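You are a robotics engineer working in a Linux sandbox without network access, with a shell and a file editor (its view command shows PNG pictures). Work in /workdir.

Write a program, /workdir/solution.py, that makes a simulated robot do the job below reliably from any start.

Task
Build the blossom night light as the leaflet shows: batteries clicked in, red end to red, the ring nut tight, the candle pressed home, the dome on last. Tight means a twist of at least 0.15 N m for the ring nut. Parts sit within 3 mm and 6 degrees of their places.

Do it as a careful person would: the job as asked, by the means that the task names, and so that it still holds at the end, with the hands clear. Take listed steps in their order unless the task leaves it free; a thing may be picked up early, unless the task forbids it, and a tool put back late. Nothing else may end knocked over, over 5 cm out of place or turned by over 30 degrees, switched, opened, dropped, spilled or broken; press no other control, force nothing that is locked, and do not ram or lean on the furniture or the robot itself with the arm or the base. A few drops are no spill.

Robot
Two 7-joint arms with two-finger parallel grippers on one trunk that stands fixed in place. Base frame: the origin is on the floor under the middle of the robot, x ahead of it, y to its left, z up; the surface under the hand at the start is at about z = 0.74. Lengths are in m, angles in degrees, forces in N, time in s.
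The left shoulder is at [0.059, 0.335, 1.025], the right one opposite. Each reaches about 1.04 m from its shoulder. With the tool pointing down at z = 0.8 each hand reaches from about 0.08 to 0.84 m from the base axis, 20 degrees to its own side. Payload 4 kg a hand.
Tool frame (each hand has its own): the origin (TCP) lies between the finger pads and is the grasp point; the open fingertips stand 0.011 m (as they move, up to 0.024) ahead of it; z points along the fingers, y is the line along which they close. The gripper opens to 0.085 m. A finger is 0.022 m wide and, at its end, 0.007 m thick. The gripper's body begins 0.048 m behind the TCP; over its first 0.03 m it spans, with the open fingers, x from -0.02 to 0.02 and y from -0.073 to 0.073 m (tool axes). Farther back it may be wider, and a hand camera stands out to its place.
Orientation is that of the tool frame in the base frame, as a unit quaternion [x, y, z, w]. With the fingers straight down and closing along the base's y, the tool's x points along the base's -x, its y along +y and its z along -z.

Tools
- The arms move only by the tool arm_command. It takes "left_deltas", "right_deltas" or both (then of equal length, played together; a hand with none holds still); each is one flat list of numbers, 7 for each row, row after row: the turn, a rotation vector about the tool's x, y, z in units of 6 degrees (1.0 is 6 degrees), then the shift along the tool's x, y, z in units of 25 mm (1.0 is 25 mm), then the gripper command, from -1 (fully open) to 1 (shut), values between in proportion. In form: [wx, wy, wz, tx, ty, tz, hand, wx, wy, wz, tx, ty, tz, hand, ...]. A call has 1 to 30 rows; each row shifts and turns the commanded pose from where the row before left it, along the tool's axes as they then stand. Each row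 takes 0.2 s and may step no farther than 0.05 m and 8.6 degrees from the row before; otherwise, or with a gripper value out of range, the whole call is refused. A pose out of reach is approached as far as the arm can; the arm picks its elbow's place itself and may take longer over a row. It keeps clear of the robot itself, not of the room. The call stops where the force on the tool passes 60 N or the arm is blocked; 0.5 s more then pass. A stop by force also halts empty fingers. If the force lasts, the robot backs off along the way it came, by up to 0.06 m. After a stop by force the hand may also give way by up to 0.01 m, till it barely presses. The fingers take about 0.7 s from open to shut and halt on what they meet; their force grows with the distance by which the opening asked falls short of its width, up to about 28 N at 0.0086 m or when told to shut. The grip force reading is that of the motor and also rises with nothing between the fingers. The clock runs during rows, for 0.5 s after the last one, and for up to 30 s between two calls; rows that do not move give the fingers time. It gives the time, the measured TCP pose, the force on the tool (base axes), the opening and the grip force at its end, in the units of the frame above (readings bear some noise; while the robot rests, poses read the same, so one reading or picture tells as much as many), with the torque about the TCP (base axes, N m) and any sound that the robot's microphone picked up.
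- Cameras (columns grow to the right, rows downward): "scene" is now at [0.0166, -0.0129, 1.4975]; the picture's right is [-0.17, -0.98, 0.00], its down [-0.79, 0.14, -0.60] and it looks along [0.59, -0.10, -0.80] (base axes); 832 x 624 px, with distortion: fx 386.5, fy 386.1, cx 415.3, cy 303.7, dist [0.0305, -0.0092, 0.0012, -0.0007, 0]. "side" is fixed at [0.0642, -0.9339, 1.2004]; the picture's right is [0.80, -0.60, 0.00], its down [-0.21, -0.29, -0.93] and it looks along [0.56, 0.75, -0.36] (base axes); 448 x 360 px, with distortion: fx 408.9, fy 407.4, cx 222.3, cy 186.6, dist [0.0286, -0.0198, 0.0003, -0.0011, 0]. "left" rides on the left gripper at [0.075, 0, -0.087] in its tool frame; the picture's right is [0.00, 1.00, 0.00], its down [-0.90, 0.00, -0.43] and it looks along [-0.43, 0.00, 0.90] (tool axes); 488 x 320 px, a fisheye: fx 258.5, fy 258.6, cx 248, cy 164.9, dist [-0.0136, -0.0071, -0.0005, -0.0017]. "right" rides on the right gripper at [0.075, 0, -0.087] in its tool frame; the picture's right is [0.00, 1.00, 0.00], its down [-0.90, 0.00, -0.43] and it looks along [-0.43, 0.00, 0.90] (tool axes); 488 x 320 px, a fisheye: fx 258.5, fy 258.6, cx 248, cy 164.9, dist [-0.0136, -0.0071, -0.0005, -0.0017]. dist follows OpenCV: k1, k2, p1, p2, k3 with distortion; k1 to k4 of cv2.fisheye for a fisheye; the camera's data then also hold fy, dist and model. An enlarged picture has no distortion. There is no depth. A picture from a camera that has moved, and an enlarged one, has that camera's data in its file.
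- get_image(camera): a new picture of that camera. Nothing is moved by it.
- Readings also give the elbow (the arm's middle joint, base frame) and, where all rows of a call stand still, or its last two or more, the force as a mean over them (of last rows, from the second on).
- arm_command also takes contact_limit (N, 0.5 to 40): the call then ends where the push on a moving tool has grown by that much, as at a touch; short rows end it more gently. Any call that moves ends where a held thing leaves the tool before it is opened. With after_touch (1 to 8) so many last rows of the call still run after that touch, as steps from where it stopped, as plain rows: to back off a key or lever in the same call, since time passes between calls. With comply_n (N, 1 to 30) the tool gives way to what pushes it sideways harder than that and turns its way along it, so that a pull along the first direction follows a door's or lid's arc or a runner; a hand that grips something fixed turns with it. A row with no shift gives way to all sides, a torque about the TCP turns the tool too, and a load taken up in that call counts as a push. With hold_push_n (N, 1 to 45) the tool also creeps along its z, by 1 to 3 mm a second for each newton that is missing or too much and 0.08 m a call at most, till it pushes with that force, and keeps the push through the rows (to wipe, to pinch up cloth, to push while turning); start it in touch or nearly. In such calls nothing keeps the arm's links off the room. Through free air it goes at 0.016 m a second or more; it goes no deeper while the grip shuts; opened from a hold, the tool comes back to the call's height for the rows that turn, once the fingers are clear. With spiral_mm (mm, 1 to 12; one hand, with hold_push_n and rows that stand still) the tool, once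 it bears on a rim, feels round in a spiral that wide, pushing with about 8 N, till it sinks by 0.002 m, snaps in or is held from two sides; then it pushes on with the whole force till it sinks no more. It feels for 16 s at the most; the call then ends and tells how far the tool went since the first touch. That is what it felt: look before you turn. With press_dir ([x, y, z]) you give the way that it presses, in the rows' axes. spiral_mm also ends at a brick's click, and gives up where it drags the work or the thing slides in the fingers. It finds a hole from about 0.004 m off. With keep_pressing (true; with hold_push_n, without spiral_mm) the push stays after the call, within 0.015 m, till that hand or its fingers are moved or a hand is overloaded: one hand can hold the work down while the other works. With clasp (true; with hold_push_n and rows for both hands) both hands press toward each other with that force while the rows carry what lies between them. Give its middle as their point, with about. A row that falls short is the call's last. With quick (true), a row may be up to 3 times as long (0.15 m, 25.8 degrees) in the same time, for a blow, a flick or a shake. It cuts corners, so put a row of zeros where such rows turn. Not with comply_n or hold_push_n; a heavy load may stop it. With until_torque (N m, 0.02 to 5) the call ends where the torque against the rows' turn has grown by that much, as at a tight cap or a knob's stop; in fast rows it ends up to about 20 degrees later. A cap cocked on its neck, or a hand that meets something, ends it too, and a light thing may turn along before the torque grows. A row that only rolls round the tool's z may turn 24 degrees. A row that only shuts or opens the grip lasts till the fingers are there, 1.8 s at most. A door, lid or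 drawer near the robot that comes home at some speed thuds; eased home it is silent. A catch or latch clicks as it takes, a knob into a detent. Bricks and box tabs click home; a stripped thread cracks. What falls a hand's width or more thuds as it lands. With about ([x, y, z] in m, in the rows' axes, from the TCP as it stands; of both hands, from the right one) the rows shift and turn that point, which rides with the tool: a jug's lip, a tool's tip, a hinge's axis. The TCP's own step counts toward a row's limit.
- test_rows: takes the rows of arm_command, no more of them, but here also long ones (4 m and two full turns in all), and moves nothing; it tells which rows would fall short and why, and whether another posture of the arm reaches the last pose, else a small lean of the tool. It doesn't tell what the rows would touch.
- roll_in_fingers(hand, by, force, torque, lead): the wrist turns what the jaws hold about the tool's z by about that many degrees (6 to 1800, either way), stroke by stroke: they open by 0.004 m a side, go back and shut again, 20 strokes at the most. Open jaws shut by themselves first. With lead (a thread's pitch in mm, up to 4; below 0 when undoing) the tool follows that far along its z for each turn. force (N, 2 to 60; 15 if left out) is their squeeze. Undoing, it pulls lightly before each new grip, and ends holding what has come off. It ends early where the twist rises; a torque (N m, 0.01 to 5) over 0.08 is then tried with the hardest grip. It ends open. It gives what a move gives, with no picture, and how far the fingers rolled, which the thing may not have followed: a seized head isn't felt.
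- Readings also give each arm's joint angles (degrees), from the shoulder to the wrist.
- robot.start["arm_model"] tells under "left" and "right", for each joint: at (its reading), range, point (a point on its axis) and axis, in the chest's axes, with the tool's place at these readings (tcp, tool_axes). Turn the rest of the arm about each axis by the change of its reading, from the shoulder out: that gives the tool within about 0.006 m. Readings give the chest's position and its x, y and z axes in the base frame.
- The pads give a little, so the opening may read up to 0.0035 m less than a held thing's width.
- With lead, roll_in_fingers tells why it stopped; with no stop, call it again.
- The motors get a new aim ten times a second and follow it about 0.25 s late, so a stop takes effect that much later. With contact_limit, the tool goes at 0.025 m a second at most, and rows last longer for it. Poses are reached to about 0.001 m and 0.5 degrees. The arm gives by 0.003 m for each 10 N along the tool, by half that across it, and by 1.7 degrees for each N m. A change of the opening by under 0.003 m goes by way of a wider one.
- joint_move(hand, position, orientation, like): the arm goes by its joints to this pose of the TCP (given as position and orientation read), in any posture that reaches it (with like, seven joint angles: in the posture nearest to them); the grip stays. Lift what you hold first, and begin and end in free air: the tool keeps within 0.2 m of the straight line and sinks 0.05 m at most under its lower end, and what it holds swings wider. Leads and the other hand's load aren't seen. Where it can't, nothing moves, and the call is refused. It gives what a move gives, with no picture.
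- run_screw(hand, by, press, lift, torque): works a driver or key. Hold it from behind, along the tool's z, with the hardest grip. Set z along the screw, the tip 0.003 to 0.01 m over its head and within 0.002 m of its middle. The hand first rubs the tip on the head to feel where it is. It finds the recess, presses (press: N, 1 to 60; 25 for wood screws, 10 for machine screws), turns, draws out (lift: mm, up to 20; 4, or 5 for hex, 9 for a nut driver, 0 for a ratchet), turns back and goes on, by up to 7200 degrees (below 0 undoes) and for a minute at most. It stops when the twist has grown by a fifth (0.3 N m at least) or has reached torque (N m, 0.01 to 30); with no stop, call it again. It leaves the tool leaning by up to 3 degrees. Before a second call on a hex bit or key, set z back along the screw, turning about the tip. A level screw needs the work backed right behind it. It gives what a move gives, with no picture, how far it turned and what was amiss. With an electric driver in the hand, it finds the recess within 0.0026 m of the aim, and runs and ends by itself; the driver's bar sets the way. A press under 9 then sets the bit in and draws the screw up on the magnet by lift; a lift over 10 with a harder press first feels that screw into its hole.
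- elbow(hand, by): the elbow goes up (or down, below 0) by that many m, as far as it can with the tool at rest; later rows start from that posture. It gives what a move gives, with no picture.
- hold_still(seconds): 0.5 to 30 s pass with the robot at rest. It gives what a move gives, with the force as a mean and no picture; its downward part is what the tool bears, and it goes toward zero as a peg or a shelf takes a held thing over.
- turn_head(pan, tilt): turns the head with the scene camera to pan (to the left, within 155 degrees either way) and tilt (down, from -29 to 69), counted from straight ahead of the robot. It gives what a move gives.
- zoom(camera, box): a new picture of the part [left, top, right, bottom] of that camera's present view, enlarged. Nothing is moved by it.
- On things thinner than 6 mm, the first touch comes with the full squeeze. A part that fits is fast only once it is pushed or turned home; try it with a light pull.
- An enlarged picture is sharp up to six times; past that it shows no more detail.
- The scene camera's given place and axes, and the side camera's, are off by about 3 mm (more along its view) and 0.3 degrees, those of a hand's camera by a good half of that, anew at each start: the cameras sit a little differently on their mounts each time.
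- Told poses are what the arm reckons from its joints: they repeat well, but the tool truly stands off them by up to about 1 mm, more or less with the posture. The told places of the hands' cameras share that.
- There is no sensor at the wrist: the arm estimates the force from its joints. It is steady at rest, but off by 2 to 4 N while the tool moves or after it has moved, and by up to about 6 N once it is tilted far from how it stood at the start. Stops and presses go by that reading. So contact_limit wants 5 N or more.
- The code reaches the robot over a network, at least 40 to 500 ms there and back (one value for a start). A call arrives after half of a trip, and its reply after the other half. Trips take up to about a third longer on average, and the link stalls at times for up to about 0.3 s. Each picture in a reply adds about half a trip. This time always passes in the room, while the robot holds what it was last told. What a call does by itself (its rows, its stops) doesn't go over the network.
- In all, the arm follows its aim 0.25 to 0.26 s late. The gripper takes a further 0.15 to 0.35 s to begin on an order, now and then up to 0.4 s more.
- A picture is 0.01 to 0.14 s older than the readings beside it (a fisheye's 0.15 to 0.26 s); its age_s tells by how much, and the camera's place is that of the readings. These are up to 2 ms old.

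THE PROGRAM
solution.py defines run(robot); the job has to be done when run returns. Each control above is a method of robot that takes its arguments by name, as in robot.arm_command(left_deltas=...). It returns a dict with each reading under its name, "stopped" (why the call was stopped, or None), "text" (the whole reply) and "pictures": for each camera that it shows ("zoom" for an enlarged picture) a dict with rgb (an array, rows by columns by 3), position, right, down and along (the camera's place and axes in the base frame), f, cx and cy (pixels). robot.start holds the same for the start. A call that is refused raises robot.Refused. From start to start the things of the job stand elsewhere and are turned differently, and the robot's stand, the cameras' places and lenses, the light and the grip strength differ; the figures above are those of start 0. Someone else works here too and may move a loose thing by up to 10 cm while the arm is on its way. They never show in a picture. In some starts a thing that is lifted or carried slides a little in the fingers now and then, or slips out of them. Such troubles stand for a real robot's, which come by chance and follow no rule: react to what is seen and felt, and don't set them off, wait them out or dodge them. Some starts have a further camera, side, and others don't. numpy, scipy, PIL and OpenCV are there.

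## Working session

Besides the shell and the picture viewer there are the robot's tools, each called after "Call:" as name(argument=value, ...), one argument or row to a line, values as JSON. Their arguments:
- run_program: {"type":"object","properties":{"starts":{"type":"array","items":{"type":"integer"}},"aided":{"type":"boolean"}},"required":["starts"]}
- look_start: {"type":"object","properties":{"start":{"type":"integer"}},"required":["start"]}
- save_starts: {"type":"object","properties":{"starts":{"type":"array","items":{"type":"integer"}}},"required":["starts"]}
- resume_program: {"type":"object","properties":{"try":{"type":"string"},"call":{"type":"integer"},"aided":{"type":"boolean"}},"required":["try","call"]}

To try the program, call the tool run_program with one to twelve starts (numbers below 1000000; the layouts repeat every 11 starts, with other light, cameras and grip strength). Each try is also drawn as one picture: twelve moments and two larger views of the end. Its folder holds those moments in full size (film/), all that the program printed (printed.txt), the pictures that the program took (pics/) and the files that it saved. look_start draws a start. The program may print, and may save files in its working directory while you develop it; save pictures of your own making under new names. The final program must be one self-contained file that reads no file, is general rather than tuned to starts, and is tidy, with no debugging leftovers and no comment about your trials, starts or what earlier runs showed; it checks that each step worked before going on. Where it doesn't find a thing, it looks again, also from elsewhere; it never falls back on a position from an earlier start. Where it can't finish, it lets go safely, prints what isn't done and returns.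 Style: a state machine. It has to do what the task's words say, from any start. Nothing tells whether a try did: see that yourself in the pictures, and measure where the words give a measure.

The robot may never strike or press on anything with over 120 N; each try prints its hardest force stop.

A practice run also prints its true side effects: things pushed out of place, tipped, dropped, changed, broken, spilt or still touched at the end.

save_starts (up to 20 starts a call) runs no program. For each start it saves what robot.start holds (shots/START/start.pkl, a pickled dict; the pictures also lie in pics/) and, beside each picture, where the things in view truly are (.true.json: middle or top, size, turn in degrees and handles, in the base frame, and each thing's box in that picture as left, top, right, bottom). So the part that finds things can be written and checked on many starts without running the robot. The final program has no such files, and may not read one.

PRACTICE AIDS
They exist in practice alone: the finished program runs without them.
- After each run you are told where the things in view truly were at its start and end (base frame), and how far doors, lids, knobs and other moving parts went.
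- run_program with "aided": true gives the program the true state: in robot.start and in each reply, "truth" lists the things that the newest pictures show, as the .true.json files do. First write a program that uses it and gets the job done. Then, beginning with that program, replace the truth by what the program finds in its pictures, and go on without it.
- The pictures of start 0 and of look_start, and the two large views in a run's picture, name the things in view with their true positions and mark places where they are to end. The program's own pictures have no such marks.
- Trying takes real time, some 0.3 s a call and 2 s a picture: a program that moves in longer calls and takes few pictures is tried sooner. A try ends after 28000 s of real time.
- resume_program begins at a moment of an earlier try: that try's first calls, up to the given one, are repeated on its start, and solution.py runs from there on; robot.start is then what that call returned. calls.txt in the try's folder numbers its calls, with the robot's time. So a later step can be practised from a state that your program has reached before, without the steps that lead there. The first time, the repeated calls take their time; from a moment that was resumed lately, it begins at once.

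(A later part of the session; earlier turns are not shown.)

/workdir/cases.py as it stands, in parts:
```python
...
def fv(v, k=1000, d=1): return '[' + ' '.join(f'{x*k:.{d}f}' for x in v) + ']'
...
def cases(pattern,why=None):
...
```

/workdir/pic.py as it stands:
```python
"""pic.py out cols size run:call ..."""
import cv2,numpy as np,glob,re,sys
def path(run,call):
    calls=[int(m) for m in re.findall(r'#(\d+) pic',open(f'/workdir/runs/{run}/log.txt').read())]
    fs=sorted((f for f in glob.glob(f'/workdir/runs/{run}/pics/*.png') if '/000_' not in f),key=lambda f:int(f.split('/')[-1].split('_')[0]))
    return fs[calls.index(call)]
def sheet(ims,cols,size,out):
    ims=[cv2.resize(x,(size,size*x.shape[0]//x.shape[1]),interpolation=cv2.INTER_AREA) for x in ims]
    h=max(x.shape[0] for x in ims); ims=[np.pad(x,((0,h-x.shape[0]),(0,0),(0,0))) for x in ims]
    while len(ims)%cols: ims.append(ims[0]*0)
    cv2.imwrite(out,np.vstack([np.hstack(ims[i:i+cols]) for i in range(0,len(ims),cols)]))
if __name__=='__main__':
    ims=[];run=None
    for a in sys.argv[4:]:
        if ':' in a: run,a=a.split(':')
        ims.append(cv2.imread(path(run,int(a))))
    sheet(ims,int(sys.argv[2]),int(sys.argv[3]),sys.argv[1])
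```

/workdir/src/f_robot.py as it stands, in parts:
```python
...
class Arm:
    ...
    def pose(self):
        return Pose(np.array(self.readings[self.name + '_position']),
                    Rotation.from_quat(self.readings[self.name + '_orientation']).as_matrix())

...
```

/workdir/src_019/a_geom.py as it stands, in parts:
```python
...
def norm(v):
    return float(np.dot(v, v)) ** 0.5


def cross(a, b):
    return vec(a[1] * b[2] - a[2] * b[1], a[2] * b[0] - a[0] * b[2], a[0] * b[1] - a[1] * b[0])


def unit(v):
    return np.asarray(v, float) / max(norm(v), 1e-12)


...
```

```bash
cd /workdir && for s in 33 40; do echo "##### $s"; grep -n 'scenario\|INJECT\|===\|!!!\|^plan\|^NO\|^measure\|^   deck\|^   base\|^   batt' runs/020_start$s/log.txt | cut -c1-150 | head -64; done
```

```text
##### 33
1:scenario early
2:=== prepare at 0s call 0
14:   deck [464.1 -397.1 751.0] y83.1 t0.0 h0 ERR [-2.9 2.9 0.0] true y83 t0 s1.00 
20:   battery [383.3 76.4 747.2] y-35.9 t90.0 h-36 ERR [-4.7 -0.6 0.2] true y-126 t0 s0.86 
25:   battery [445.2 -64.3 747.2] y-106.2 t90.0 h-106 ERR [-4.8 0.7 0.2] true y-19 t119 s0.80 
28:   base [638.4 -195.3 772.0] y-91.0 t0.0 h0 ERR [-4.6 1.7 0.0] true y-91 t0 s1.00
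66:   deck [466.2 -399.8 751.0] y82.8 t0.0 h0 ERR [-0.8 0.2 0.0] true y83 t0 s1.00 
72:   battery [387.4 78.1 747.2] y-36.3 t90.0 h-36 ERR [-0.6 1.1 0.2] true y-126 t0 s0.89 
77:   battery [449.3 -64.0 747.2] y-105.9 t90.0 h-106 ERR [-0.7 1.0 0.2] true y-19 t119 s0.80 
80:   base [643.9 -197.6 772.0] y-91.3 t0.0 h0 ERR [0.9 -0.6 0.0] true y-91 t0 s1.00
81:=== fit_battery at 53s call 31
82:plan battery [449 -64 747] t90 right c4.2 w14 take f74 l0 -> lamp ('battery', 0) f179 l12 0s
90:measure 0s battery [450.2 -65.1 747.2] y-109.9 t90.0 h-110 ERR [0.2 -0.1 0.2] true y-19 t119
91:plan battery [450 -65 747] t90 right c4.6 w14 take f70 l0 -> lamp ('battery', 0) f179 l12 0s
99:INJECT battery row 3 of 15
101:!!! Hitch('the battery left the fingers')
102:=== recover at 77s call 42
112:   deck [466.2 -399.9 751.0] y82.9 t0.0 h0 ERR [-0.8 0.1 0.0] true y83 t0 s1.00 
117:   battery [387.5 78.1 747.2] y-36.4 t90.0 h-36 ERR [-0.5 1.1 0.2] true y-126 t0 s0.89 
125:   battery [544.7 -150.1 747.2] y80.4 t90.0 h80 ERR [-0.3 -0.1 0.2] true y172 t144 s0.54 
126:   base [643.8 -197.5 772.0] y-91.3 t0.0 h0 ERR [0.8 -0.5 0.0] true y-91 t0 s1.00
127:=== fit_battery at 83s call 50
128:plan battery [545 -150 747] t90 right c28.0 w14 take f80 l9 -> lamp ('battery', 1) f-1 l12 0s
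136:measure 0s battery [544.9 -150.3 747.2] y82.6 t90.0 h83 ERR [-0.1 -0.3 0.2] true y172 t144
137:plan battery [545 -150 747] t90 right c20.9 w14 take f128 l40 -> room  f-180 l40 1s
145:INJECT battery row 3 of 12
147:!!! Hitch('the battery left the fingers')
148:=== recover at 110s call 61
158:   deck [466.1 -399.8 751.0] y82.8 t0.0 h0 ERR [-0.9 0.2 0.0] true y83 t0 s1.00 
163:   battery [387.0 78.2 747.2] y-36.2 t90.0 h-36 ERR [-1.0 1.2 0.2] true y-126 t0 s0.88 
169:   battery [506.1 -105.2 747.2] y136.7 t90.0 h137 ERR [0.1 -0.2 0.2] true y-133 t131 s0.78 
172:   base [652.0 -198.1 772.0] y-93.1 t0.0 h0 ERR [1.0 -0.1 0.0] true y-93 t0 s1.00
173:=== fit_battery at 117s call 69
174:plan battery [506 -105 747] t90 right c5.6 w14 take f138 l12 -> lamp ('battery', 1) f-4 l10 1s
181:measure 0s battery [506.1 -104.6 747.2] y138.6 t90.0 h139 ERR [0.1 0.4 0.2] true y-133 t131
182:plan battery [506 -105 747] t90 right c5.5 w14 take f140 l12 -> lamp ('battery', 1) f-4 l10 0s
206:=== fit_battery at 150s call 86
207:plan battery [387 78 747] t90 right c3.0 w14 take f-36 l0 -> lamp ('battery', 0) f-3 l12 0s
215:measure 0s battery [387.9 77.0 747.2] y-37.8 t90.0 h-38 ERR [-0.1 -0.0 0.2] true y-126 t0
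216:plan battery [388 77 747] t90 right c3.9 w14 take f-38 l0 -> lamp ('battery', 0) f-3 l12 0s
240:=== fit_battery at 177s call 104
241:=== fit_deck at 177s call 104
242:plan deck [466 -400 740] t0 right c0.7 w32 take f-45 l0 -> lamp  f139 l0 0s
249:measure 1s deck [466.1 -400.5 751.0] y83.0 t0.0 h0 ERR [-0.9 -0.5 0.0] true y83 t0
250:plan deck [466 -401 740] t0 right c2.0 w32 take f135 l0 -> lamp  f-42 l0 0s
254:!!! Hitch('the fingers did not close on the deck')
255:=== recover at 192s call 111
265:   deck [418.7 -325.2 751.0] y80.0 t0.0 h0 ERR [-1.3 -0.2 0.0] true y80 t0 s1.00 
277:   base [653.8 -197.0 772.0] y-93.3 t0.0 h0 ERR [1.8 -1.0 0.0] true y-94 t0 s1.00
278:=== fit_deck at 198s call 119
279:plan deck [419 -325 740] t0 right c0.7 w32 take f135 l0 -> lamp  f-38 l0 0s
287:measure 0s deck [419.2 -325.6 751.0] y80.2 t0.0 h0 ERR [-0.8 -0.6 0.0] true y80 t0
288:plan deck [419 -326 740] t0 right c0.6 w32 take f150 l0 -> lamp  f-23 l0 0s
298:INJECT deck row 19 of 19
300:!!! Hitch('the deck left the fingers')
301:=== recover at 228s call 131
311:   deck [710.3 -213.0 751.0] y85.9 t0.0 h0 ERR [53.3 -17.0 -60.0] true y-94 t24 s1.00 
323:   base [655.5 -197.4 772.0] y-93.1 t0.0 h0 ERR [3.5 -1.4 0.0] true y-94 t0 s1.00
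324:=== fit_deck at 233s call 139
325:NO PLAN deck [710.3 -213.0 740.0] 0s
326:!!! Hitch('no hand can get at the part')
327:=== recover at 233s call 139
335:   deck [711.4 -213.1 751.0] y126.4 t0.0 h0 ERR [54.4 -17.1 -60.0] true y-94 t24 s1.00 
347:   base [655.5 -197.4 772.0] y-93.1 t0.0 h0 ERR [3.5 -1.4 0.0] true y-94 t0 s1.00
##### 40
1:scenario early
2:=== prepare at 0s call 0
14:   deck [486.5 -433.5 751.0] y3.3 t0.0 h0 ERR [-0.5 -4.5 0.0] true y4 t0 s1.00 
22:   battery [795.0 78.0 747.2] y-60.3 t90.0 h-60 ERR [1.0 -7.0 0.2] true y-153 t0 s0.84 
24:   battery [852.4 58.7 747.2] y65.5 t90.0 h66 ERR [0.4 -7.3 0.2] true y-22 t0 s0.83 
28:   base [578.3 -192.2 772.0] y-93.3 t0.0 h0 ERR [2.3 -5.2 0.0] true y-93 t0 s1.00
66:   deck [487.3 -429.6 751.0] y3.8 t0.0 h0 ERR [0.3 -0.6 0.0] true y4 t0 s1.00 
75:   battery [792.4 85.5 747.2] y-60.3 t90.0 h-60 ERR [-1.6 0.5 0.2] true y-153 t0 s0.85 
76:   battery [849.9 66.7 747.2] y65.7 t90.0 h66 ERR [-2.1 0.7 0.2] true y-22 t0 s0.82 
80:   base [577.6 -186.8 772.0] y-93.0 t0.0 h0 ERR [1.6 0.2 0.0] true y-93 t0 s1.00
81:=== fit_battery at 56s call 31
82:plan battery [792 86 747] t90 left c4.7 w14 take f-62 l12 -> lamp ('battery', 0) f-2 l10 0s
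90:measure 1s battery [794.7 85.9 747.2] y-65.0 t90.0 h-65 ERR [0.7 0.9 0.2] true y-153 t0
91:plan battery [795 86 747] t90 left c4.8 w14 take f-66 l12 -> lamp ('battery', 0) f-2 l10 0s
99:INJECT battery row 10 of 15
101:!!! Hitch('the battery left the fingers')
102:=== recover at 85s call 42
113:   deck [487.4 -429.6 751.0] y3.8 t0.0 h0 ERR [0.4 -0.6 0.0] true y4 t0 s1.00 
122:   battery [849.9 66.6 747.2] y65.9 t90.0 h66 ERR [-2.1 0.6 0.2] true y-22 t0 s0.82 
125:   battery [587.2 -112.8 777.2] y-9.8 t90.0 h-10 ERR [0.2 0.2 0.2] true y-99 t30 s0.81 
127:   base [577.3 -186.8 772.0] y-92.9 t0.0 h0 ERR [1.3 0.2 0.0] true y-93 t0 s1.00
134:measure 1s battery [586.9 -113.3 777.2] y-9.1 t90.0 h-9 ERR [-0.1 -0.3 0.2] true y-99 t30
135:plan battery [587 -113 777] t90 right c1.5 w14 take f-9 l0 -> room  f-0 l0 0s
142:measure 0s battery [586.9 -113.5 777.2] y-9.3 t90.0 h-9 ERR [-0.1 -0.5 0.2] true y-99 t30
143:plan battery [587 -113 777] t90 right c2.1 w14 take f-9 l0 -> room  f0 l0 0s
151:INJECT battery row 2 of 9
153:!!! Hitch('the battery left the fingers')
154:=== recover at 124s call 65
164:   deck [487.4 -429.6 751.0] y3.8 t0.0 h0 ERR [0.4 -0.6 0.0] true y4 t0 s1.00 
173:   battery [850.0 66.4 747.2] y66.6 t90.0 h67 ERR [-2.0 0.4 0.2] true y-22 t0 s0.83 
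176:   battery [462.6 -95.1 747.2] y20.6 t90.0 h21 ERR [-0.4 0.9 0.2] true y113 t97 s0.81 
178:   base [577.4 -186.8 772.0] y-92.9 t0.0 h0 ERR [1.4 0.2 0.0] true y-93 t0 s1.00
179:=== fit_battery at 130s call 73
180:plan battery [463 -95 747] t90 right c3.0 w14 take f21 l0 -> lamp ('battery', 0) f-3 l12 0s
187:measure 0s battery [463.8 -96.1 747.2] y22.4 t90.0 h22 ERR [0.8 -0.1 0.2] true y113 t97
188:plan battery [464 -96 747] t90 right c3.9 w14 take f22 l0 -> lamp ('battery', 0) f-3 l12 0s
212:=== fit_battery at 166s call 90
213:plan battery [850 66 747] t90 left c17.8 w14 take f112 l40 -> room  f180 l40 1s
221:measure 0s battery [851.9 68.1 747.2] y67.5 t90.0 h68 ERR [-0.1 2.1 0.2] true y-22 t0
222:plan battery [852 68 747] t90 left c17.7 w14 take f113 l40 -> room  f-180 l40 0s
238:plan battery [359 -50 747] t90 right c3.0 w14 take f-180 l0 -> lamp ('battery', 1) f-3 l12 0s
246:measure 1s battery [366.0 -50.0 747.2] y-179.4 t90.0 h-179 ERR [-0.0 1.0 0.2] true y89 t0
247:plan battery [366 -50 747] t90 right c3.0 w14 take f-179 l0 -> lamp ('battery', 1) f-3 l12 0s
271:=== fit_battery at 243s call 124
272:=== fit_deck at 243s call 124
273:plan deck [487 -430 740] t0 right c0.5 w32 take f60 l0 -> lamp  f-36 l0 0s
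280:measure 0s deck [487.5 -429.3 751.0] y3.9 t0.0 h0 ERR [0.5 -0.3 0.0] true y4 t0
281:plan deck [488 -429 740] t0 right c0.6 w32 take f90 l0 -> lamp  f-7 l0 0s
291:INJECT deck row 15 of 15
293:!!! Hitch('the deck left the fingers')
294:=== recover at 264s call 135
304:   deck [621.3 -199.0 751.0] y-95.1 t0.0 h0 ERR [45.3 -19.0 -60.0] true y-92 t24 s1.00 
316:   base [576.6 -185.3 772.0] y-92.7 t0.0 h0 ERR [0.6 0.7 0.0] true y-93 t0 s1.00
317:=== fit_deck at 270s call 143
318:NO PLAN deck [621.3 -199.0 740.0] 0s
319:!!! Hitch('no hand can get at the part')
320:=== recover at 270s call 143
328:   deck [621.5 -199.1 751.0] y-94.9 t0.0 h0 ERR [45.5 -19.1 -60.0] true y-92 t24 s1.00 
340:   base [576.6 -185.3 772.0] y-92.7 t0.0 h0 ERR [0.6 0.7 0.0] true y-93 t0 s1.00
341:=== fit_deck at 270s call 149
342:NO PLAN deck [621.5 -199.1 740.0] 0s
343:!!! Hitch('no hand can get at the part')
344:=== recover at 270s call 149
352:   deck [621.3 -198.8 751.0] y-94.6 t0.0 h0 ERR [45.3 -18.8 -60.0] true y-92 t24 s1.00 
```

View /workdir/runs/020_start33/film.png

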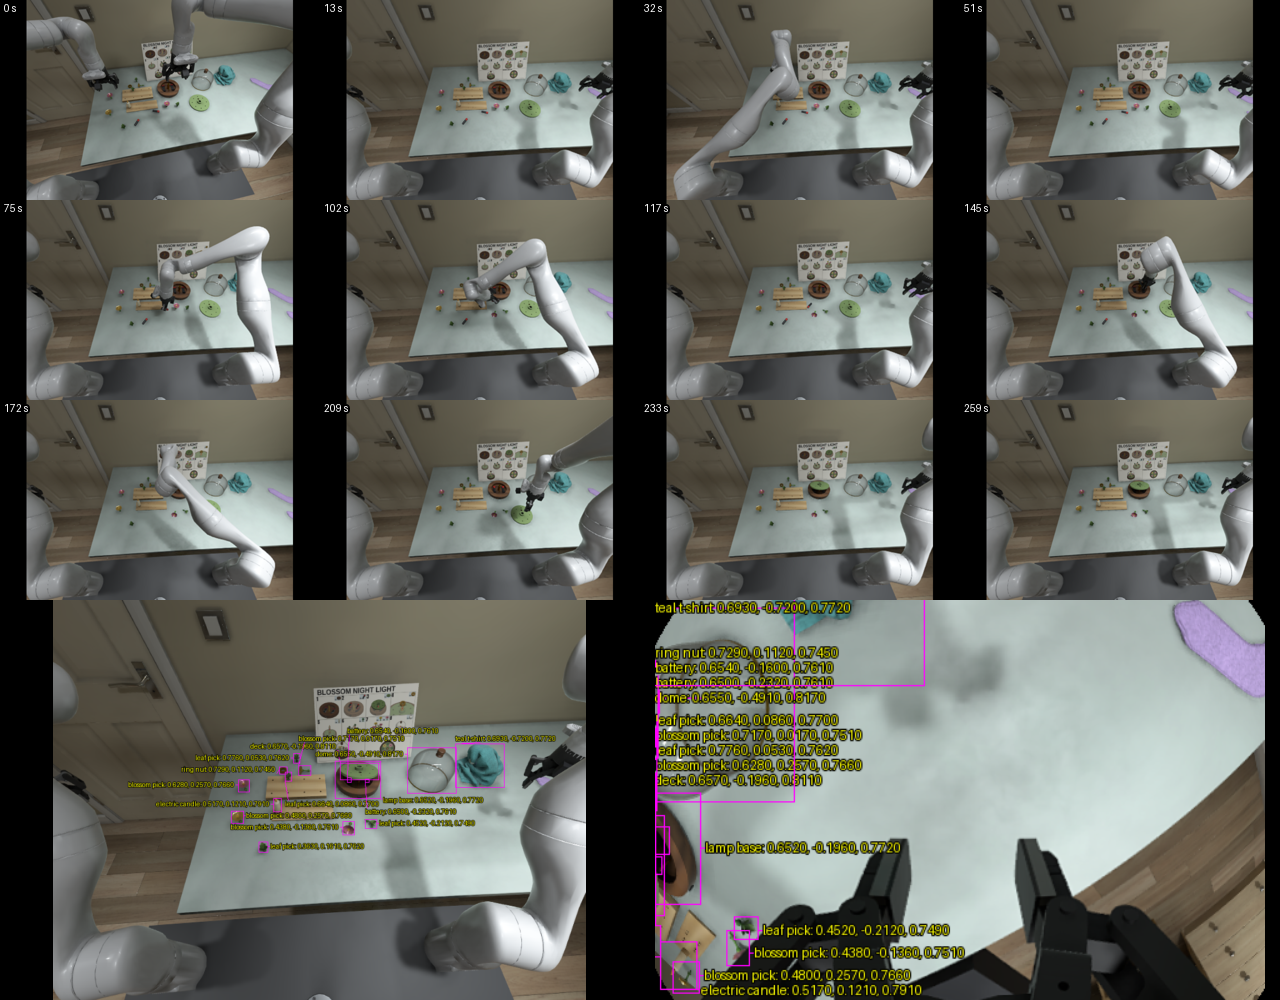

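```bash
cd /workdir && grep -n '!!!' runs/020_start36/log.txt | cut -c1-150; n=$(grep -n 'row 1 steps' runs/020_start36/log.txt | head -1 | cut -d: -f1); sed -n "$((n-14)),$((n+12))p" runs/020_start36/log.txt | cut -c1-220; n=$(grep -n 'out of reach)' runs/020_start36/log.txt | head -1 | cut -d: -f1); sed -n "$((n-8)),$((n))p" runs/020_start36/log.txt | cut -c1-220;  grep -h '^sight' runs/020*/log.txt | cut -c1-170
```

```text
241:!!! Hitch('the candle does not snap home')
305:!!! Hitch('the lamp is not where it was')
395:!!! Hitch('the left arm did not get where it was sent (out of reach)')
459:!!! Hitch('the lamp is not where it was')
595:!!! Hitch('the candle does not snap home')
652:!!! Hitch('the lamp is not where it was')
763:!!! Refused('row 1 steps farther than a row can; nothing moved')
    fit candle 0.92
load True candle [548.5 -89.8 875.3] y-30.2 t0.1 h86 ERR [-0.5 0.2 0.3] true y-146 t1 in [4.7 0.0 28.2] [-38.3 0.0] TRUEin [4.5 0.1 28.8]
  #391 838s l2 [534.8 -80.7 876.3] f150 l42 op20.8 F[1 1 4] j7 73,41,96/68 cont10 
  #392 840s l6 [535.7 -81.6 875.2] f150 l42 op20.8 F[0 1 4] j7 73,41,96/68 cont6 stopped in row 3 (left hand): the force on the tool changed by as much as was asked; the commanded pose now lies on the row's line, as far 
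  #393 847s l2 [532.8 -84.2 865.8] f150 l44 op20.8 F[2 -0 6] j7 78,45,99/61 hold15 spir3 stopped in row 2 (left hand): it sank and bears again, or is held from two sides; the commanded pose is now the measured one
  #394 849s l8 [534.3 -84.6 865.2] f150 l45 op20.8 F[-2 2 20] j7 79,46,100/58 hold20 
  #395 851s l8 [534.8 -85.2 865.0] f150 l45 op20.8 F[-2 4 26] j7 80,47,100/57 hold26 
  #396 853s l4 [533.5 -84.8 879.5] f150 l44 op20.8 F[1 1 -2] j7 76,42,98/65  
  #397 860s l28 [525.4 -91.2 1014.0] f48 l42 op20.8 F[-0 1 -0] j7 29,55,-70/-81  heard: thud
  #398 861s l1 [526.2 -91.2 1010.7] f48 l42 op20.8 F[-1 2 1] j7 29,55,-70/-81  
  #399 pic scene
  #400 865s l14 [430.1 -5.9 1012.4] f-72 l28 op20.8 F[-0 -0 2] j7 50,47,24/15  
  #401 pic scene
sight candle [429.4 2.7 985.5] y105.0 t18.2 h116 ERR [-0.6 -0.3 0.5] true y-9 t19 [-41.2 -0.6] TRUEin [5.3 -0.6 28.3]
!!! Refused('row 1 steps farther than a row can; nothing moved')
Traceback (most recent call last):
  File "solution.py", line 2276, in g
    try: return f(self)
                ~^^^^^^
  File "solution.py", line 2112, in fit_candle
    tool = self.approach(plan, 0.04, since)
  File "solution.py", line 1918, in approach
    self.go(arm, self.put_pose(plan) + Z * height)
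    ~~~~~~~^^^^^^^^^^^^^^^^^^^^^^^^^^^^^^^^^^^^^^^
  File "solution.py", line 1396, in go
    arm.travel(arm.pulled_in(pose), self.room(without))
    ~~~~~~~~~~^^^^^^^^^^^^^^^^^^^^^^^^^^^^^^^^^^^^^^^^^
sight candle [428.1 14.8 990.6] y139.4 t69.5 h-92 ERR [4.1 -2.2 2.6] true y-178 t56 [35.9 15.2] TRUEin [-9.6 1.1 31.4]
  #200 436s l14 [399.9 -42.8 944.8] f146 l35 op20.8 F[-0 1 2] j7 57,60,175/161  left hand out of reach, approached as far as the arm can: row 13 (row 13: joint 6, 7 at its end (1 is at the shoulder); short by 0.025 m and
!!! Hitch('the left arm did not get where it was sent (out of reach)')
sight candle [544.8 -1.5 987.9] y120.2 t0.8 h64 ERR [0.8 0.5 1.9] true y-148 t1 [0.9 0.0] TRUEin [-1.0 -0.4 25.1]
sight candle [516.2 0.8 986.8] y120.0 t3.5 h48 ERR [1.2 2.8 3.8] true y-147 t3 [3.7 0.5] TRUEin [-1.6 0.4 34.4]
sight candle [515.4 -2.4 987.6] y135.3 t3.4 h60 ERR [0.4 -0.4 -0.4] true y-91 t4 [3.2 -0.1] TRUEin [-0.4 -0.5 23.2]
sight candle [559.8 57.5 989.2] y-83.2 t1.5 h-87 ERR [0.8 -0.5 -0.8] true y8 t1 [1.2 0.7] TRUEin [-1.1 0.2 22.3]
sight candle [576.4 -86.3 987.5] y-113.1 t17.7 h-117 ERR [1.4 0.7 -0.5] true y-23 t4 [11.8 13.2] TRUEin [-2.0 -0.8 23.6]
sight candle [572.7 -94.9 986.9] y-114.2 t9.9 h-74 ERR [0.7 -0.9 -3.1] true y-22 t10 [9.6 0.8] TRUEin [-1.8 -0.1 22.1]
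sight candle [428.1 14.8 990.6] y139.4 t69.5 h-92 ERR [4.1 -2.2 2.6] true y-178 t56 [35.9 15.2] TRUEin [-9.6 1.1 31.4]
sight candle [543.2 -94.0 976.7] y-116.8 t30.8 h48 ERR [-0.8 -1.0 -0.3] true y-65 t30 [29.3 0.7] TRUEin [-8.6 0.2 30.2]
sight candle [497.3 -114.4 983.6] y-128.4 t20.4 h-137 ERR [-0.7 -0.4 0.6] true y117 t21 [-40.9 -0.2] TRUEin [5.9 0.3 28.3]
sight candle [488.8 -120.5 984.1] y-128.4 t20.8 h-132 ERR [-1.2 -0.5 2.1] true y116 t21 [-42.5 1.4] TRUEin [5.8 0.6 27.9]
sight candle [429.4 2.7 985.5] y105.0 t18.2 h116 ERR [-0.6 -0.3 0.5] true y-9 t19 [-41.2 -0.6] TRUEin [5.3 -0.6 28.3]
sight candle [559.8 27.7 989.3] y-176.7 t0.8 h-34 ERR [-0.2 0.7 -0.7] true y-86 t1 [0.5 -0.2] TRUEin [0.6 0.3 23.6]
sight candle [559.2 28.8 987.1] y-176.4 t3.0 h-69 ERR [-0.8 0.8 1.1] true y-83 t4 [2.8 0.4] TRUEin [0.4 -0.5 25.2]
sight candle [562.1 32.0 987.4] y33.0 t1.9 h45 ERR [3.1 5.0 8.4] true y35 t1 [1.6 0.5] TRUEin [-1.3 0.4 33.0]
sight candle [515.7 -16.9 988.9] y133.4 t1.0 h-22 ERR [-0.3 0.1 0.9] true y-134 t0 [0.5 0.9] TRUEin [-0.0 0.2 24.8]
sight candle [517.1 -15.5 987.1] y133.4 t3.4 h-122 ERR [1.1 -0.5 2.1] true y-131 t4 [-3.5 0.1] TRUEin [0.3 -0.7 26.9]
sight candle [562.6 -39.6 984.7] y130.7 t8.3 h57 ERR [0.6 0.4 -1.3] true y-139 t8 [8.3 -0.1] TRUEin [-2.0 -0.2 21.9]
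sight candle [533.5 -25.1 986.3] y132.1 t8.8 h57 ERR [-0.5 0.9 0.3] true y-135 t8 [8.9 0.0] TRUEin [-1.7 0.8 22.6]
```

```bash
cd /workdir && grep -B8 'sight candle \[576.4' runs/020*/log.txt | cut -c1-170; grep -B8 'sight candle \[562.1' runs/020*/log.txt | cut -c1-170; cat t_held.py
```

```text
runs/020_start36/log.txt-  #97 188s r2 [646.9 -200.3 862.2] f15 l1 op20.8 F[-5 -6 8] j7 10,49,-1/-11 hold15 spir3 
runs/020_start36/log.txt-  #98 190s r8 [647.6 -199.9 862.2] f15 l0 op20.8 F[-8 -7 20] j7 10,49,-1/-12 hold20 
runs/020_start36/log.txt-  #99 192s r8 [649.2 -199.6 861.9] f15 l1 op20.8 F[-8 -6 25] j7 10,49,-1/-12 hold26 
runs/020_start36/log.txt-  #100 194s r4 [647.9 -196.7 872.8] f15 l0 op20.8 F[-1 -1 -1] j7 10,48,-1/-11  
runs/020_start36/log.txt-  #101 197s r12 [573.7 -88.3 1012.6] f51 l0 op20.8 F[-0 -1 -2] j7 18,38,21/15  
runs/020_start36/log.txt-  #102 pic scene
runs/020_start36/log.txt-  #103 200s r6 [574.9 -89.0 1011.6] f-68 l0 op20.8 F[0 -1 -2] j7 52,47,-68/-105  
runs/020_start36/log.txt-  #104 pic scene
runs/020_start36/log.txt:sight candle [576.4 -86.3 987.5] y-113.1 t17.7 h-117 ERR [1.4 0.7 -0.5] true y-23 t4 [11.8 13.2] TRUEin [-2.0 -0.8 23.6]
runs/020_start37/log.txt-  #177 384s r2 [430.9 -639.9 876.8] f-30 l6 op20.8 F[2 1 1] j7 -65,36,-16/-14 cont10 
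runs/020_start37/log.txt-  #178 385s r6 [431.1 -639.4 873.1] f-30 l6 op20.8 F[1 0 -2] j7 -64,37,-16/-14 cont6 stopped in row 3 (right hand): the force on the tool changed
runs/020_start37/log.txt-  #179 403s r2 [431.8 -639.6 869.7] f-30 l6 op20.8 F[1 0 9] j7 -63,36,-15/-15 hold15 spir3 
runs/020_start37/log.txt-  #180 404s r4 [430.2 -639.6 895.1] f-30 l5 op20.8 F[1 2 2] j7 -64,34,-12/-13  
runs/020_start37/log.txt-  #181 410s r26 [560.6 27.9 1014.0] f-56 l0 op20.8 F[2 -0 2] j7 25,49,-103/-100  
runs/020_start37/log.txt-  #182 pic scene
runs/020_start37/log.txt-  #183 414s r8 [559.3 28.4 1012.0] f63 l0 op20.8 F[1 1 1] j7 19,54,9/19  
runs/020_start37/log.txt-  #184 pic scene
runs/020_start37/log.txt:sight candle [562.1 32.0 987.4] y33.0 t1.9 h45 ERR [3.1 5.0 8.4] true y35 t1 [1.6 0.5] TRUEin [-1.3 0.4 33.0]
from cases import *
"""t_held.py out cols size run:call ... : draws believed held part + lamp marks"""
ims=[];run=None;allc={}
for a in sys.argv[4:]:
    if ':' in a: run,a=a.split(':')
    if run not in allc: allc[run]={c.call:c for c in cases(run)}
    c=allc[run][int(a)]; v=c.view; im=bgr(v)
    if c.held: draw(im,v,pieces_of(c.held[0],c.tool@Pose(*c.held[1])))
    if os.environ.get('D'):
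        b=c.bench()
        if 'deck' in b.fitted: draw(im,v,pieces_of('deck marks',b.lamp+Z*RIM_TOP),(255,255,0))
        else: draw(im,v,pieces_of('base marks',b.lamp),(255,255,0))
    ims.append(label(im,c.tag))
sheet(ims,int(sys.argv[2]),int(sys.argv[3]),sys.argv[1])
```

```bash
cd /workdir && python3 t_held.py v/a.png 4 330 020_start36:102 104 020_start37:182 184 020_start34:86 89 020_start36:399 401
```

```text
(no output)
```

View /workdir/v/a.png

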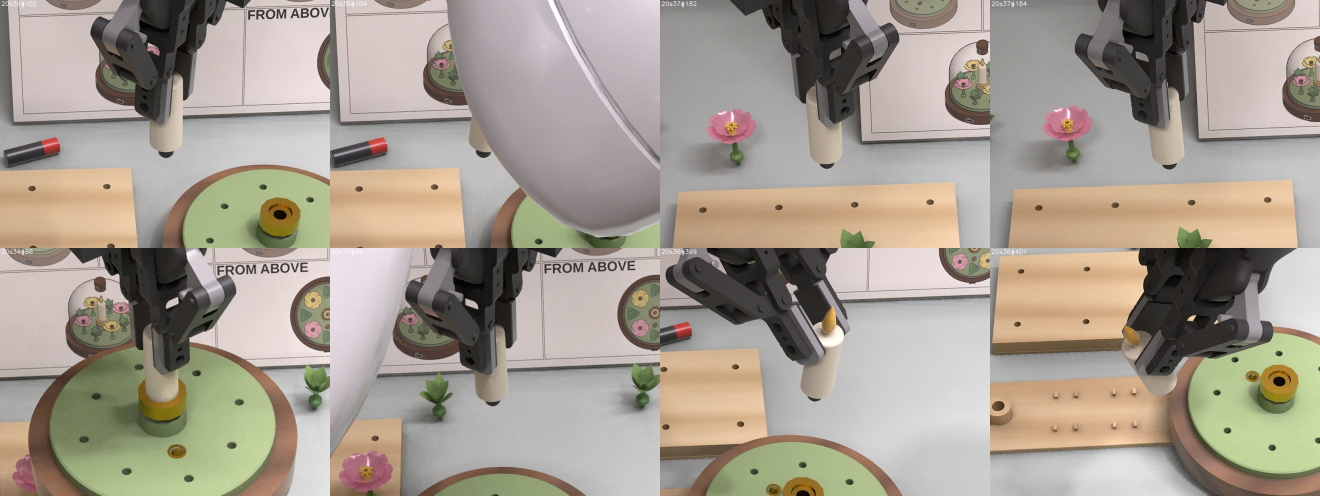

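```bash
cd /workdir && cat > /tmp/t.py <<'EOF'
import sys; sys.path.insert(0,'/workdir')
from cases import *
for c in cases('020*'):
    if 'sight_axis' in c.why:
        eye=np.array(c.pose[0]); s=unit(c.point-eye); o=[]
        for n in ('left','right'):
            if norm(np.array(c.arms[n+'_position'])-c.point)<.1:
                e=np.array(c.arms[n+'_elbow']); print(c.tag,n,fv(e,d=0),'%.0f'%(norm(cross(e-eye,s))*1000),end=' | ')
EOF
python3 /tmp/t.py; cat src/g_plan.py
```

```text
20s34#86 left [296 192 1344] 213 | 20s34#89 left [240 77 1309] 84 | 20s34#109 left [315 238 1347] 266 | 20s34#111 left [212 77 1325] 83 | 20s34#154 left [341 262 1331] 291 | 20s34#156 left [223 108 1343] 119 | 20s35#84 right [343 -168 1291] 211 | 20s35#86 right [288 -100 1293] 131 | 20s36#102 right [308 -254 1356] 236 | 20s36#104 right [260 -89 1306] 58 | 20s36#140 right [303 -225 1352] 208 | 20s36#142 right [259 -100 1316] 70 | 20s36#197 left [373 189 1267] 266 | 20s36#199 left [265 107 1317] 137 | 20s36#221 left [269 45 1254] 104 | 20s36#223 left [270 46 1253] 94 | 20s36#295 right [302 -252 1360] 234 | 20s36#297 right [319 -177 1319] 159 | 20s36#329 right [309 -306 1363] 285 | 20s36#331 right [320 -180 1320] 162 | 20s36#399 left [367 168 1263] 244 | 20s36#401 left [261 97 1311] 125 | 20s37#85 right [382 -227 1275] 258 | 20s37#87 right [281 -117 1313] 136 | 20s37#117 right [337 -192 1310] 221 | 20s37#119 right [265 -85 1298] 99 | 20s37#182 right [348 -204 1305] 233 | 20s37#184 right [381 -226 1276] 258 | 20s38#86 left [332 241 1333] 275 | 20s38#88 left [219 87 1329] 101 | 20s38#119 left [307 216 1346] 249 | 20s38#121 left [210 55 1306] 65 | 20s39#87 left [359 183 1282] 226 | 20s39#89 left [276 86 1292] 111 | 20s39#110 left [332 202 1319] 241 | 20s39#112 left [232 63 1301] 77 | # ----------------------------------------------------------------------------------------------------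 planning

# Where along its axis a part is gripped, its width there, and how far the fingertips may reach past that point (mm).
GRIPS = {
    'leaf': (42, 29, (12,)), 'pink': (49, 40, (12, 6)), 'yellow': (49, 40, (12, 6)), 'candle': (52, 21, (10,)),
    'battery': (0, 14, (4,)), 'nut': (7, 31.5, (4,)), 'deck': (17, 32, (5,)), 'dome': (145, 27, (11,)),
}
PITCHES = sorted(range(-56, 57, 8), key=abs)


@dataclass
class Grasp:
    """A part in the fingers: its pose and the gripped point in the tool frame, its width, and the opening before and
    after the grip."""
    kind: str
    pose: Pose
    point: np.ndarray
    width: float
    opening: float
    closed: float = 0.0

    @property
    def blindness(self):
        """From 0 to 1, how much of a pick's stem its head hides from the hand's camera."""
        aside = between(HAND_CAMERA - self.pose.p, self.pose.axis)
        return float(np.clip((32 - aside) / 9, 0, 1)) * (self.kind in PICKS)


@dataclass(eq=False)
class Place:
    """Where a part may go: a pose on the lamp, on the rack or in the room, whether any turn about the vertical will
    do, how far the tool may lean there and over what height it has to come straight down."""
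    frame: str
    pose: Pose
    any_turn: bool
    lean: float
    drop: float = 0.035
    cost: float = 0.0
    slot: object = None


@dataclass
class Plan:
    """Who takes a part with which tool pose, and the tool pose at its place, in that place's frame."""
    cost: float
    arm: Arm
    take: Pose
    grasp: Grasp
    place: Place
    put: Pose


@dataclass
class Way:
    """A way to set the jaws on a part: its cost, the camera's heading, the gripped height and width, the room to spare
    (mm), the tool's roll about the part's axis, and how far the closing jaws turn the part."""
    cost: float
    facing: float
    height: float
    width: float
    spare: float = 14
    roll: float = 0
    skew: float = 0


def ways_to_grip(thing):
    height, width, _ = GRIPS[thing.kind]
    if not thing.lying:
        return [Way(0, facing, height, width) for facing in range(0, 360, 15)]
    if thing.inverted:
        return [Way(0, facing, 12, 12, 10) for facing in range(0, 360, 15)]
    ways = []
    for facing in (heading(thing.pose.axis), heading(-thing.pose.axis)):
        ways += [Way(0, facing, height, width)]
        ways += [Way(0.5 + (roll / 9) ** 2, facing, height, width, 8, roll) for roll in (0, 9, -9, 18, -18)]
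        if thing.kind == 'battery':
            ways += [Way(1 + (skew / 25) ** 2, facing + skew, height, width, 12 + (skew / 8.5) ** 2, skew=skew)
                     for skew in (15, -15, 30, -30, 45, -45)]
            ways += [Way(3, facing + 90, 0, 50, 12)]
        elif thing.kind in PICKS:
            ways += [Way(6, facing, 12, 12, 10)]
    return ways


def grasps(thing, pitch):
    """(cost, tool pose, grasp) for each way of gripping a part with the tool at a pitch. Over a low part, a leaning
    finger grips near its lower corner so as to stay off the floor."""
    depths, floor = GRIPS[thing.kind][2], max(thing.lowest, TABLE)
    for way, depth in itertools.product(ways_to_grip(thing), depths):
        point = thing.pose(Z * way.height * MM)
        gripped = thing.pose.turned(turn(Z, way.skew), point)
        rotation = turn(thing.pose.axis, way.roll) if thing.lying else swing(Z, thing.pose.axis)
        rotation = rotation @ tool_rotation(way.facing, pitch)
        opening = (way.width + way.spare) * MM
        slope_x, slope_y, slope_z = np.abs(rotation[2])
        headroom = point[2] - floor - 1.5 * MM - (opening / 2 + 7.5 * MM) * slope_y
        inset = np.clip((headroom - 3 * MM * slope_z) / max(slope_x, 1e-6), 4 * MM, FINGER_WIDTH / 2)
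        reach = min(depth * MM, (headroom - inset * slope_x) / slope_z)
        if reach > (5 if thing.kind in PICKS and way.height > 20 else 1.5) * MM:
            local = vec((inset - FINGER_WIDTH / 2) * np.sign(rotation[2, 0]), 0, tip(way.width * MM) - reach)
            tool = Pose(point - rotation @ local, rotation)
            if thing.kind == 'battery':
                # The fingers have to fit between the clips at the ends of its holder.
                tool += flat(rotation[:, 0]) * local[0]
            grasp = Grasp(thing.kind, tool.inverse() @ gripped, local, way.width * MM, opening)
            shallowness = (1 - reach / MM / depths[0]) * (thing.kind in PICKS)
            yield way.cost + 1.4 * shallowness + grasp.blindness, tool, grasp


def jaws_up(tool):
    """The steepest way up that keeps a part midway between the fingers."""
    return unit(Z - tool.R[:, 1] * tool.R[2, 1])


def standing_cost(arm, tool, openings, rise, room):
    """What it costs an arm to come down to a tool pose and work its fingers there, or None where it cannot."""
    if arm.slack(tool + rise) < 6 * MM:
        return None
    costs = [arm.comfort(tool), arm.comfort(tool + rise)]
    if None in costs:
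        return None
    clear = min(room.hand_clearance(tool, opening) for opening in openings)
    if norm(flat(rise)) > MM:
        clear = min(clear, room.hand_clearance(tool + rise, max(openings)))
    if clear < -2 * MM:
        return None
    return max(costs) + 3 * max(0, 1 - clear / 0.008) ** 2 + 0.3 * max(0, 1 - clear / 0.03) + 20 * (clear < MM)


def put_poses(place, frame, grasp):
    """Tool poses that bring a gripped part to a place."""
    goal = frame @ place.pose
    tool = goal @ grasp.pose.inverse()
    if goal.tilt > 30:
        local = tool.axis @ goal.R
        plumb = heading(-Z @ goal.R) - heading(local)
        tools = [tool.turned(turn(goal.axis, plumb + roll), goal.p) for roll in (0, 6, -6, 12, -12)]
        return [tool for tool in tools if between(tool.axis, -Z) <= place.lean]
    if between(tool.axis, -Z) > place.lean:
        return []
    if not place.any_turn:
        return [tool]
    step = 6 if place.frame == 'lamp' and grasp.kind in PICKS else 15 if place.frame != 'room' else 30
    return [tool.turned(turn(Z, facing - heading(tool.R[:, 1])), goal.p) for facing in np.arange(0, 360, step)]


def best_plan(thing, places, arms, frames, room, stay=None):
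    """The best way to get a part to one of the places, or None. With stay, takes near that tool pose are preferred."""
    found, bound, cheapest = None, np.inf, min(place.cost for place in places)
    for pitch, arm in itertools.product(PITCHES, arms):
        leaning = (pitch / 16) ** 2 + cheapest
        if leaning > bound or (not thing.lying and abs(pitch) > max(place.lean for place in places)):
            continue
        takes = []
        for cost, tool, grasp in grasps(thing, pitch):
            standing = None if leaning + cost > bound else standing_cost(
                arm, tool, (grasp.opening, grasp.width), jaws_up(tool) * 0.025, room)
            if standing is not None:
                rolling = abs(arm.roll_at(tool) - arm.roll) / (500 if stay is None else 60)
                takes.append((leaning + cost + standing + rolling + (0 if stay is None else
                              between(tool.axis, stay.axis) / 30), tool, grasp))
        tried = set()
        for (cost, tool, grasp), place in itertools.product(sorted(takes, key=lambda take: take[0]), places):
            key = (id(place), *np.round(grasp.pose.p, 3), *np.round(grasp.pose.axis, 2))
            cost += place.cost - cheapest
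            if (place.any_turn and key in tried) or cost > bound:
                continue
            if place.frame != 'room' and grasp.width != GRIPS[thing.kind][1] * MM:
                continue
            tried.add(key)
            for put in put_poses(place, frames[place.frame], grasp):
                total = cost + (between(put.axis, -Z) / 16) ** 2
                standing = None if total > bound else standing_cost(
                    arm, put, (grasp.width, grasp.width + 5 * MM), Z * place.drop, room)
                total += np.inf if standing is None else standing + abs(arm.roll_at(put) - arm.roll_at(tool)) / 500
                if total < bound:
                    found, bound = Plan(total, arm, tool, grasp, place, frames[place.frame].inverse() @ put), total
    return found
```

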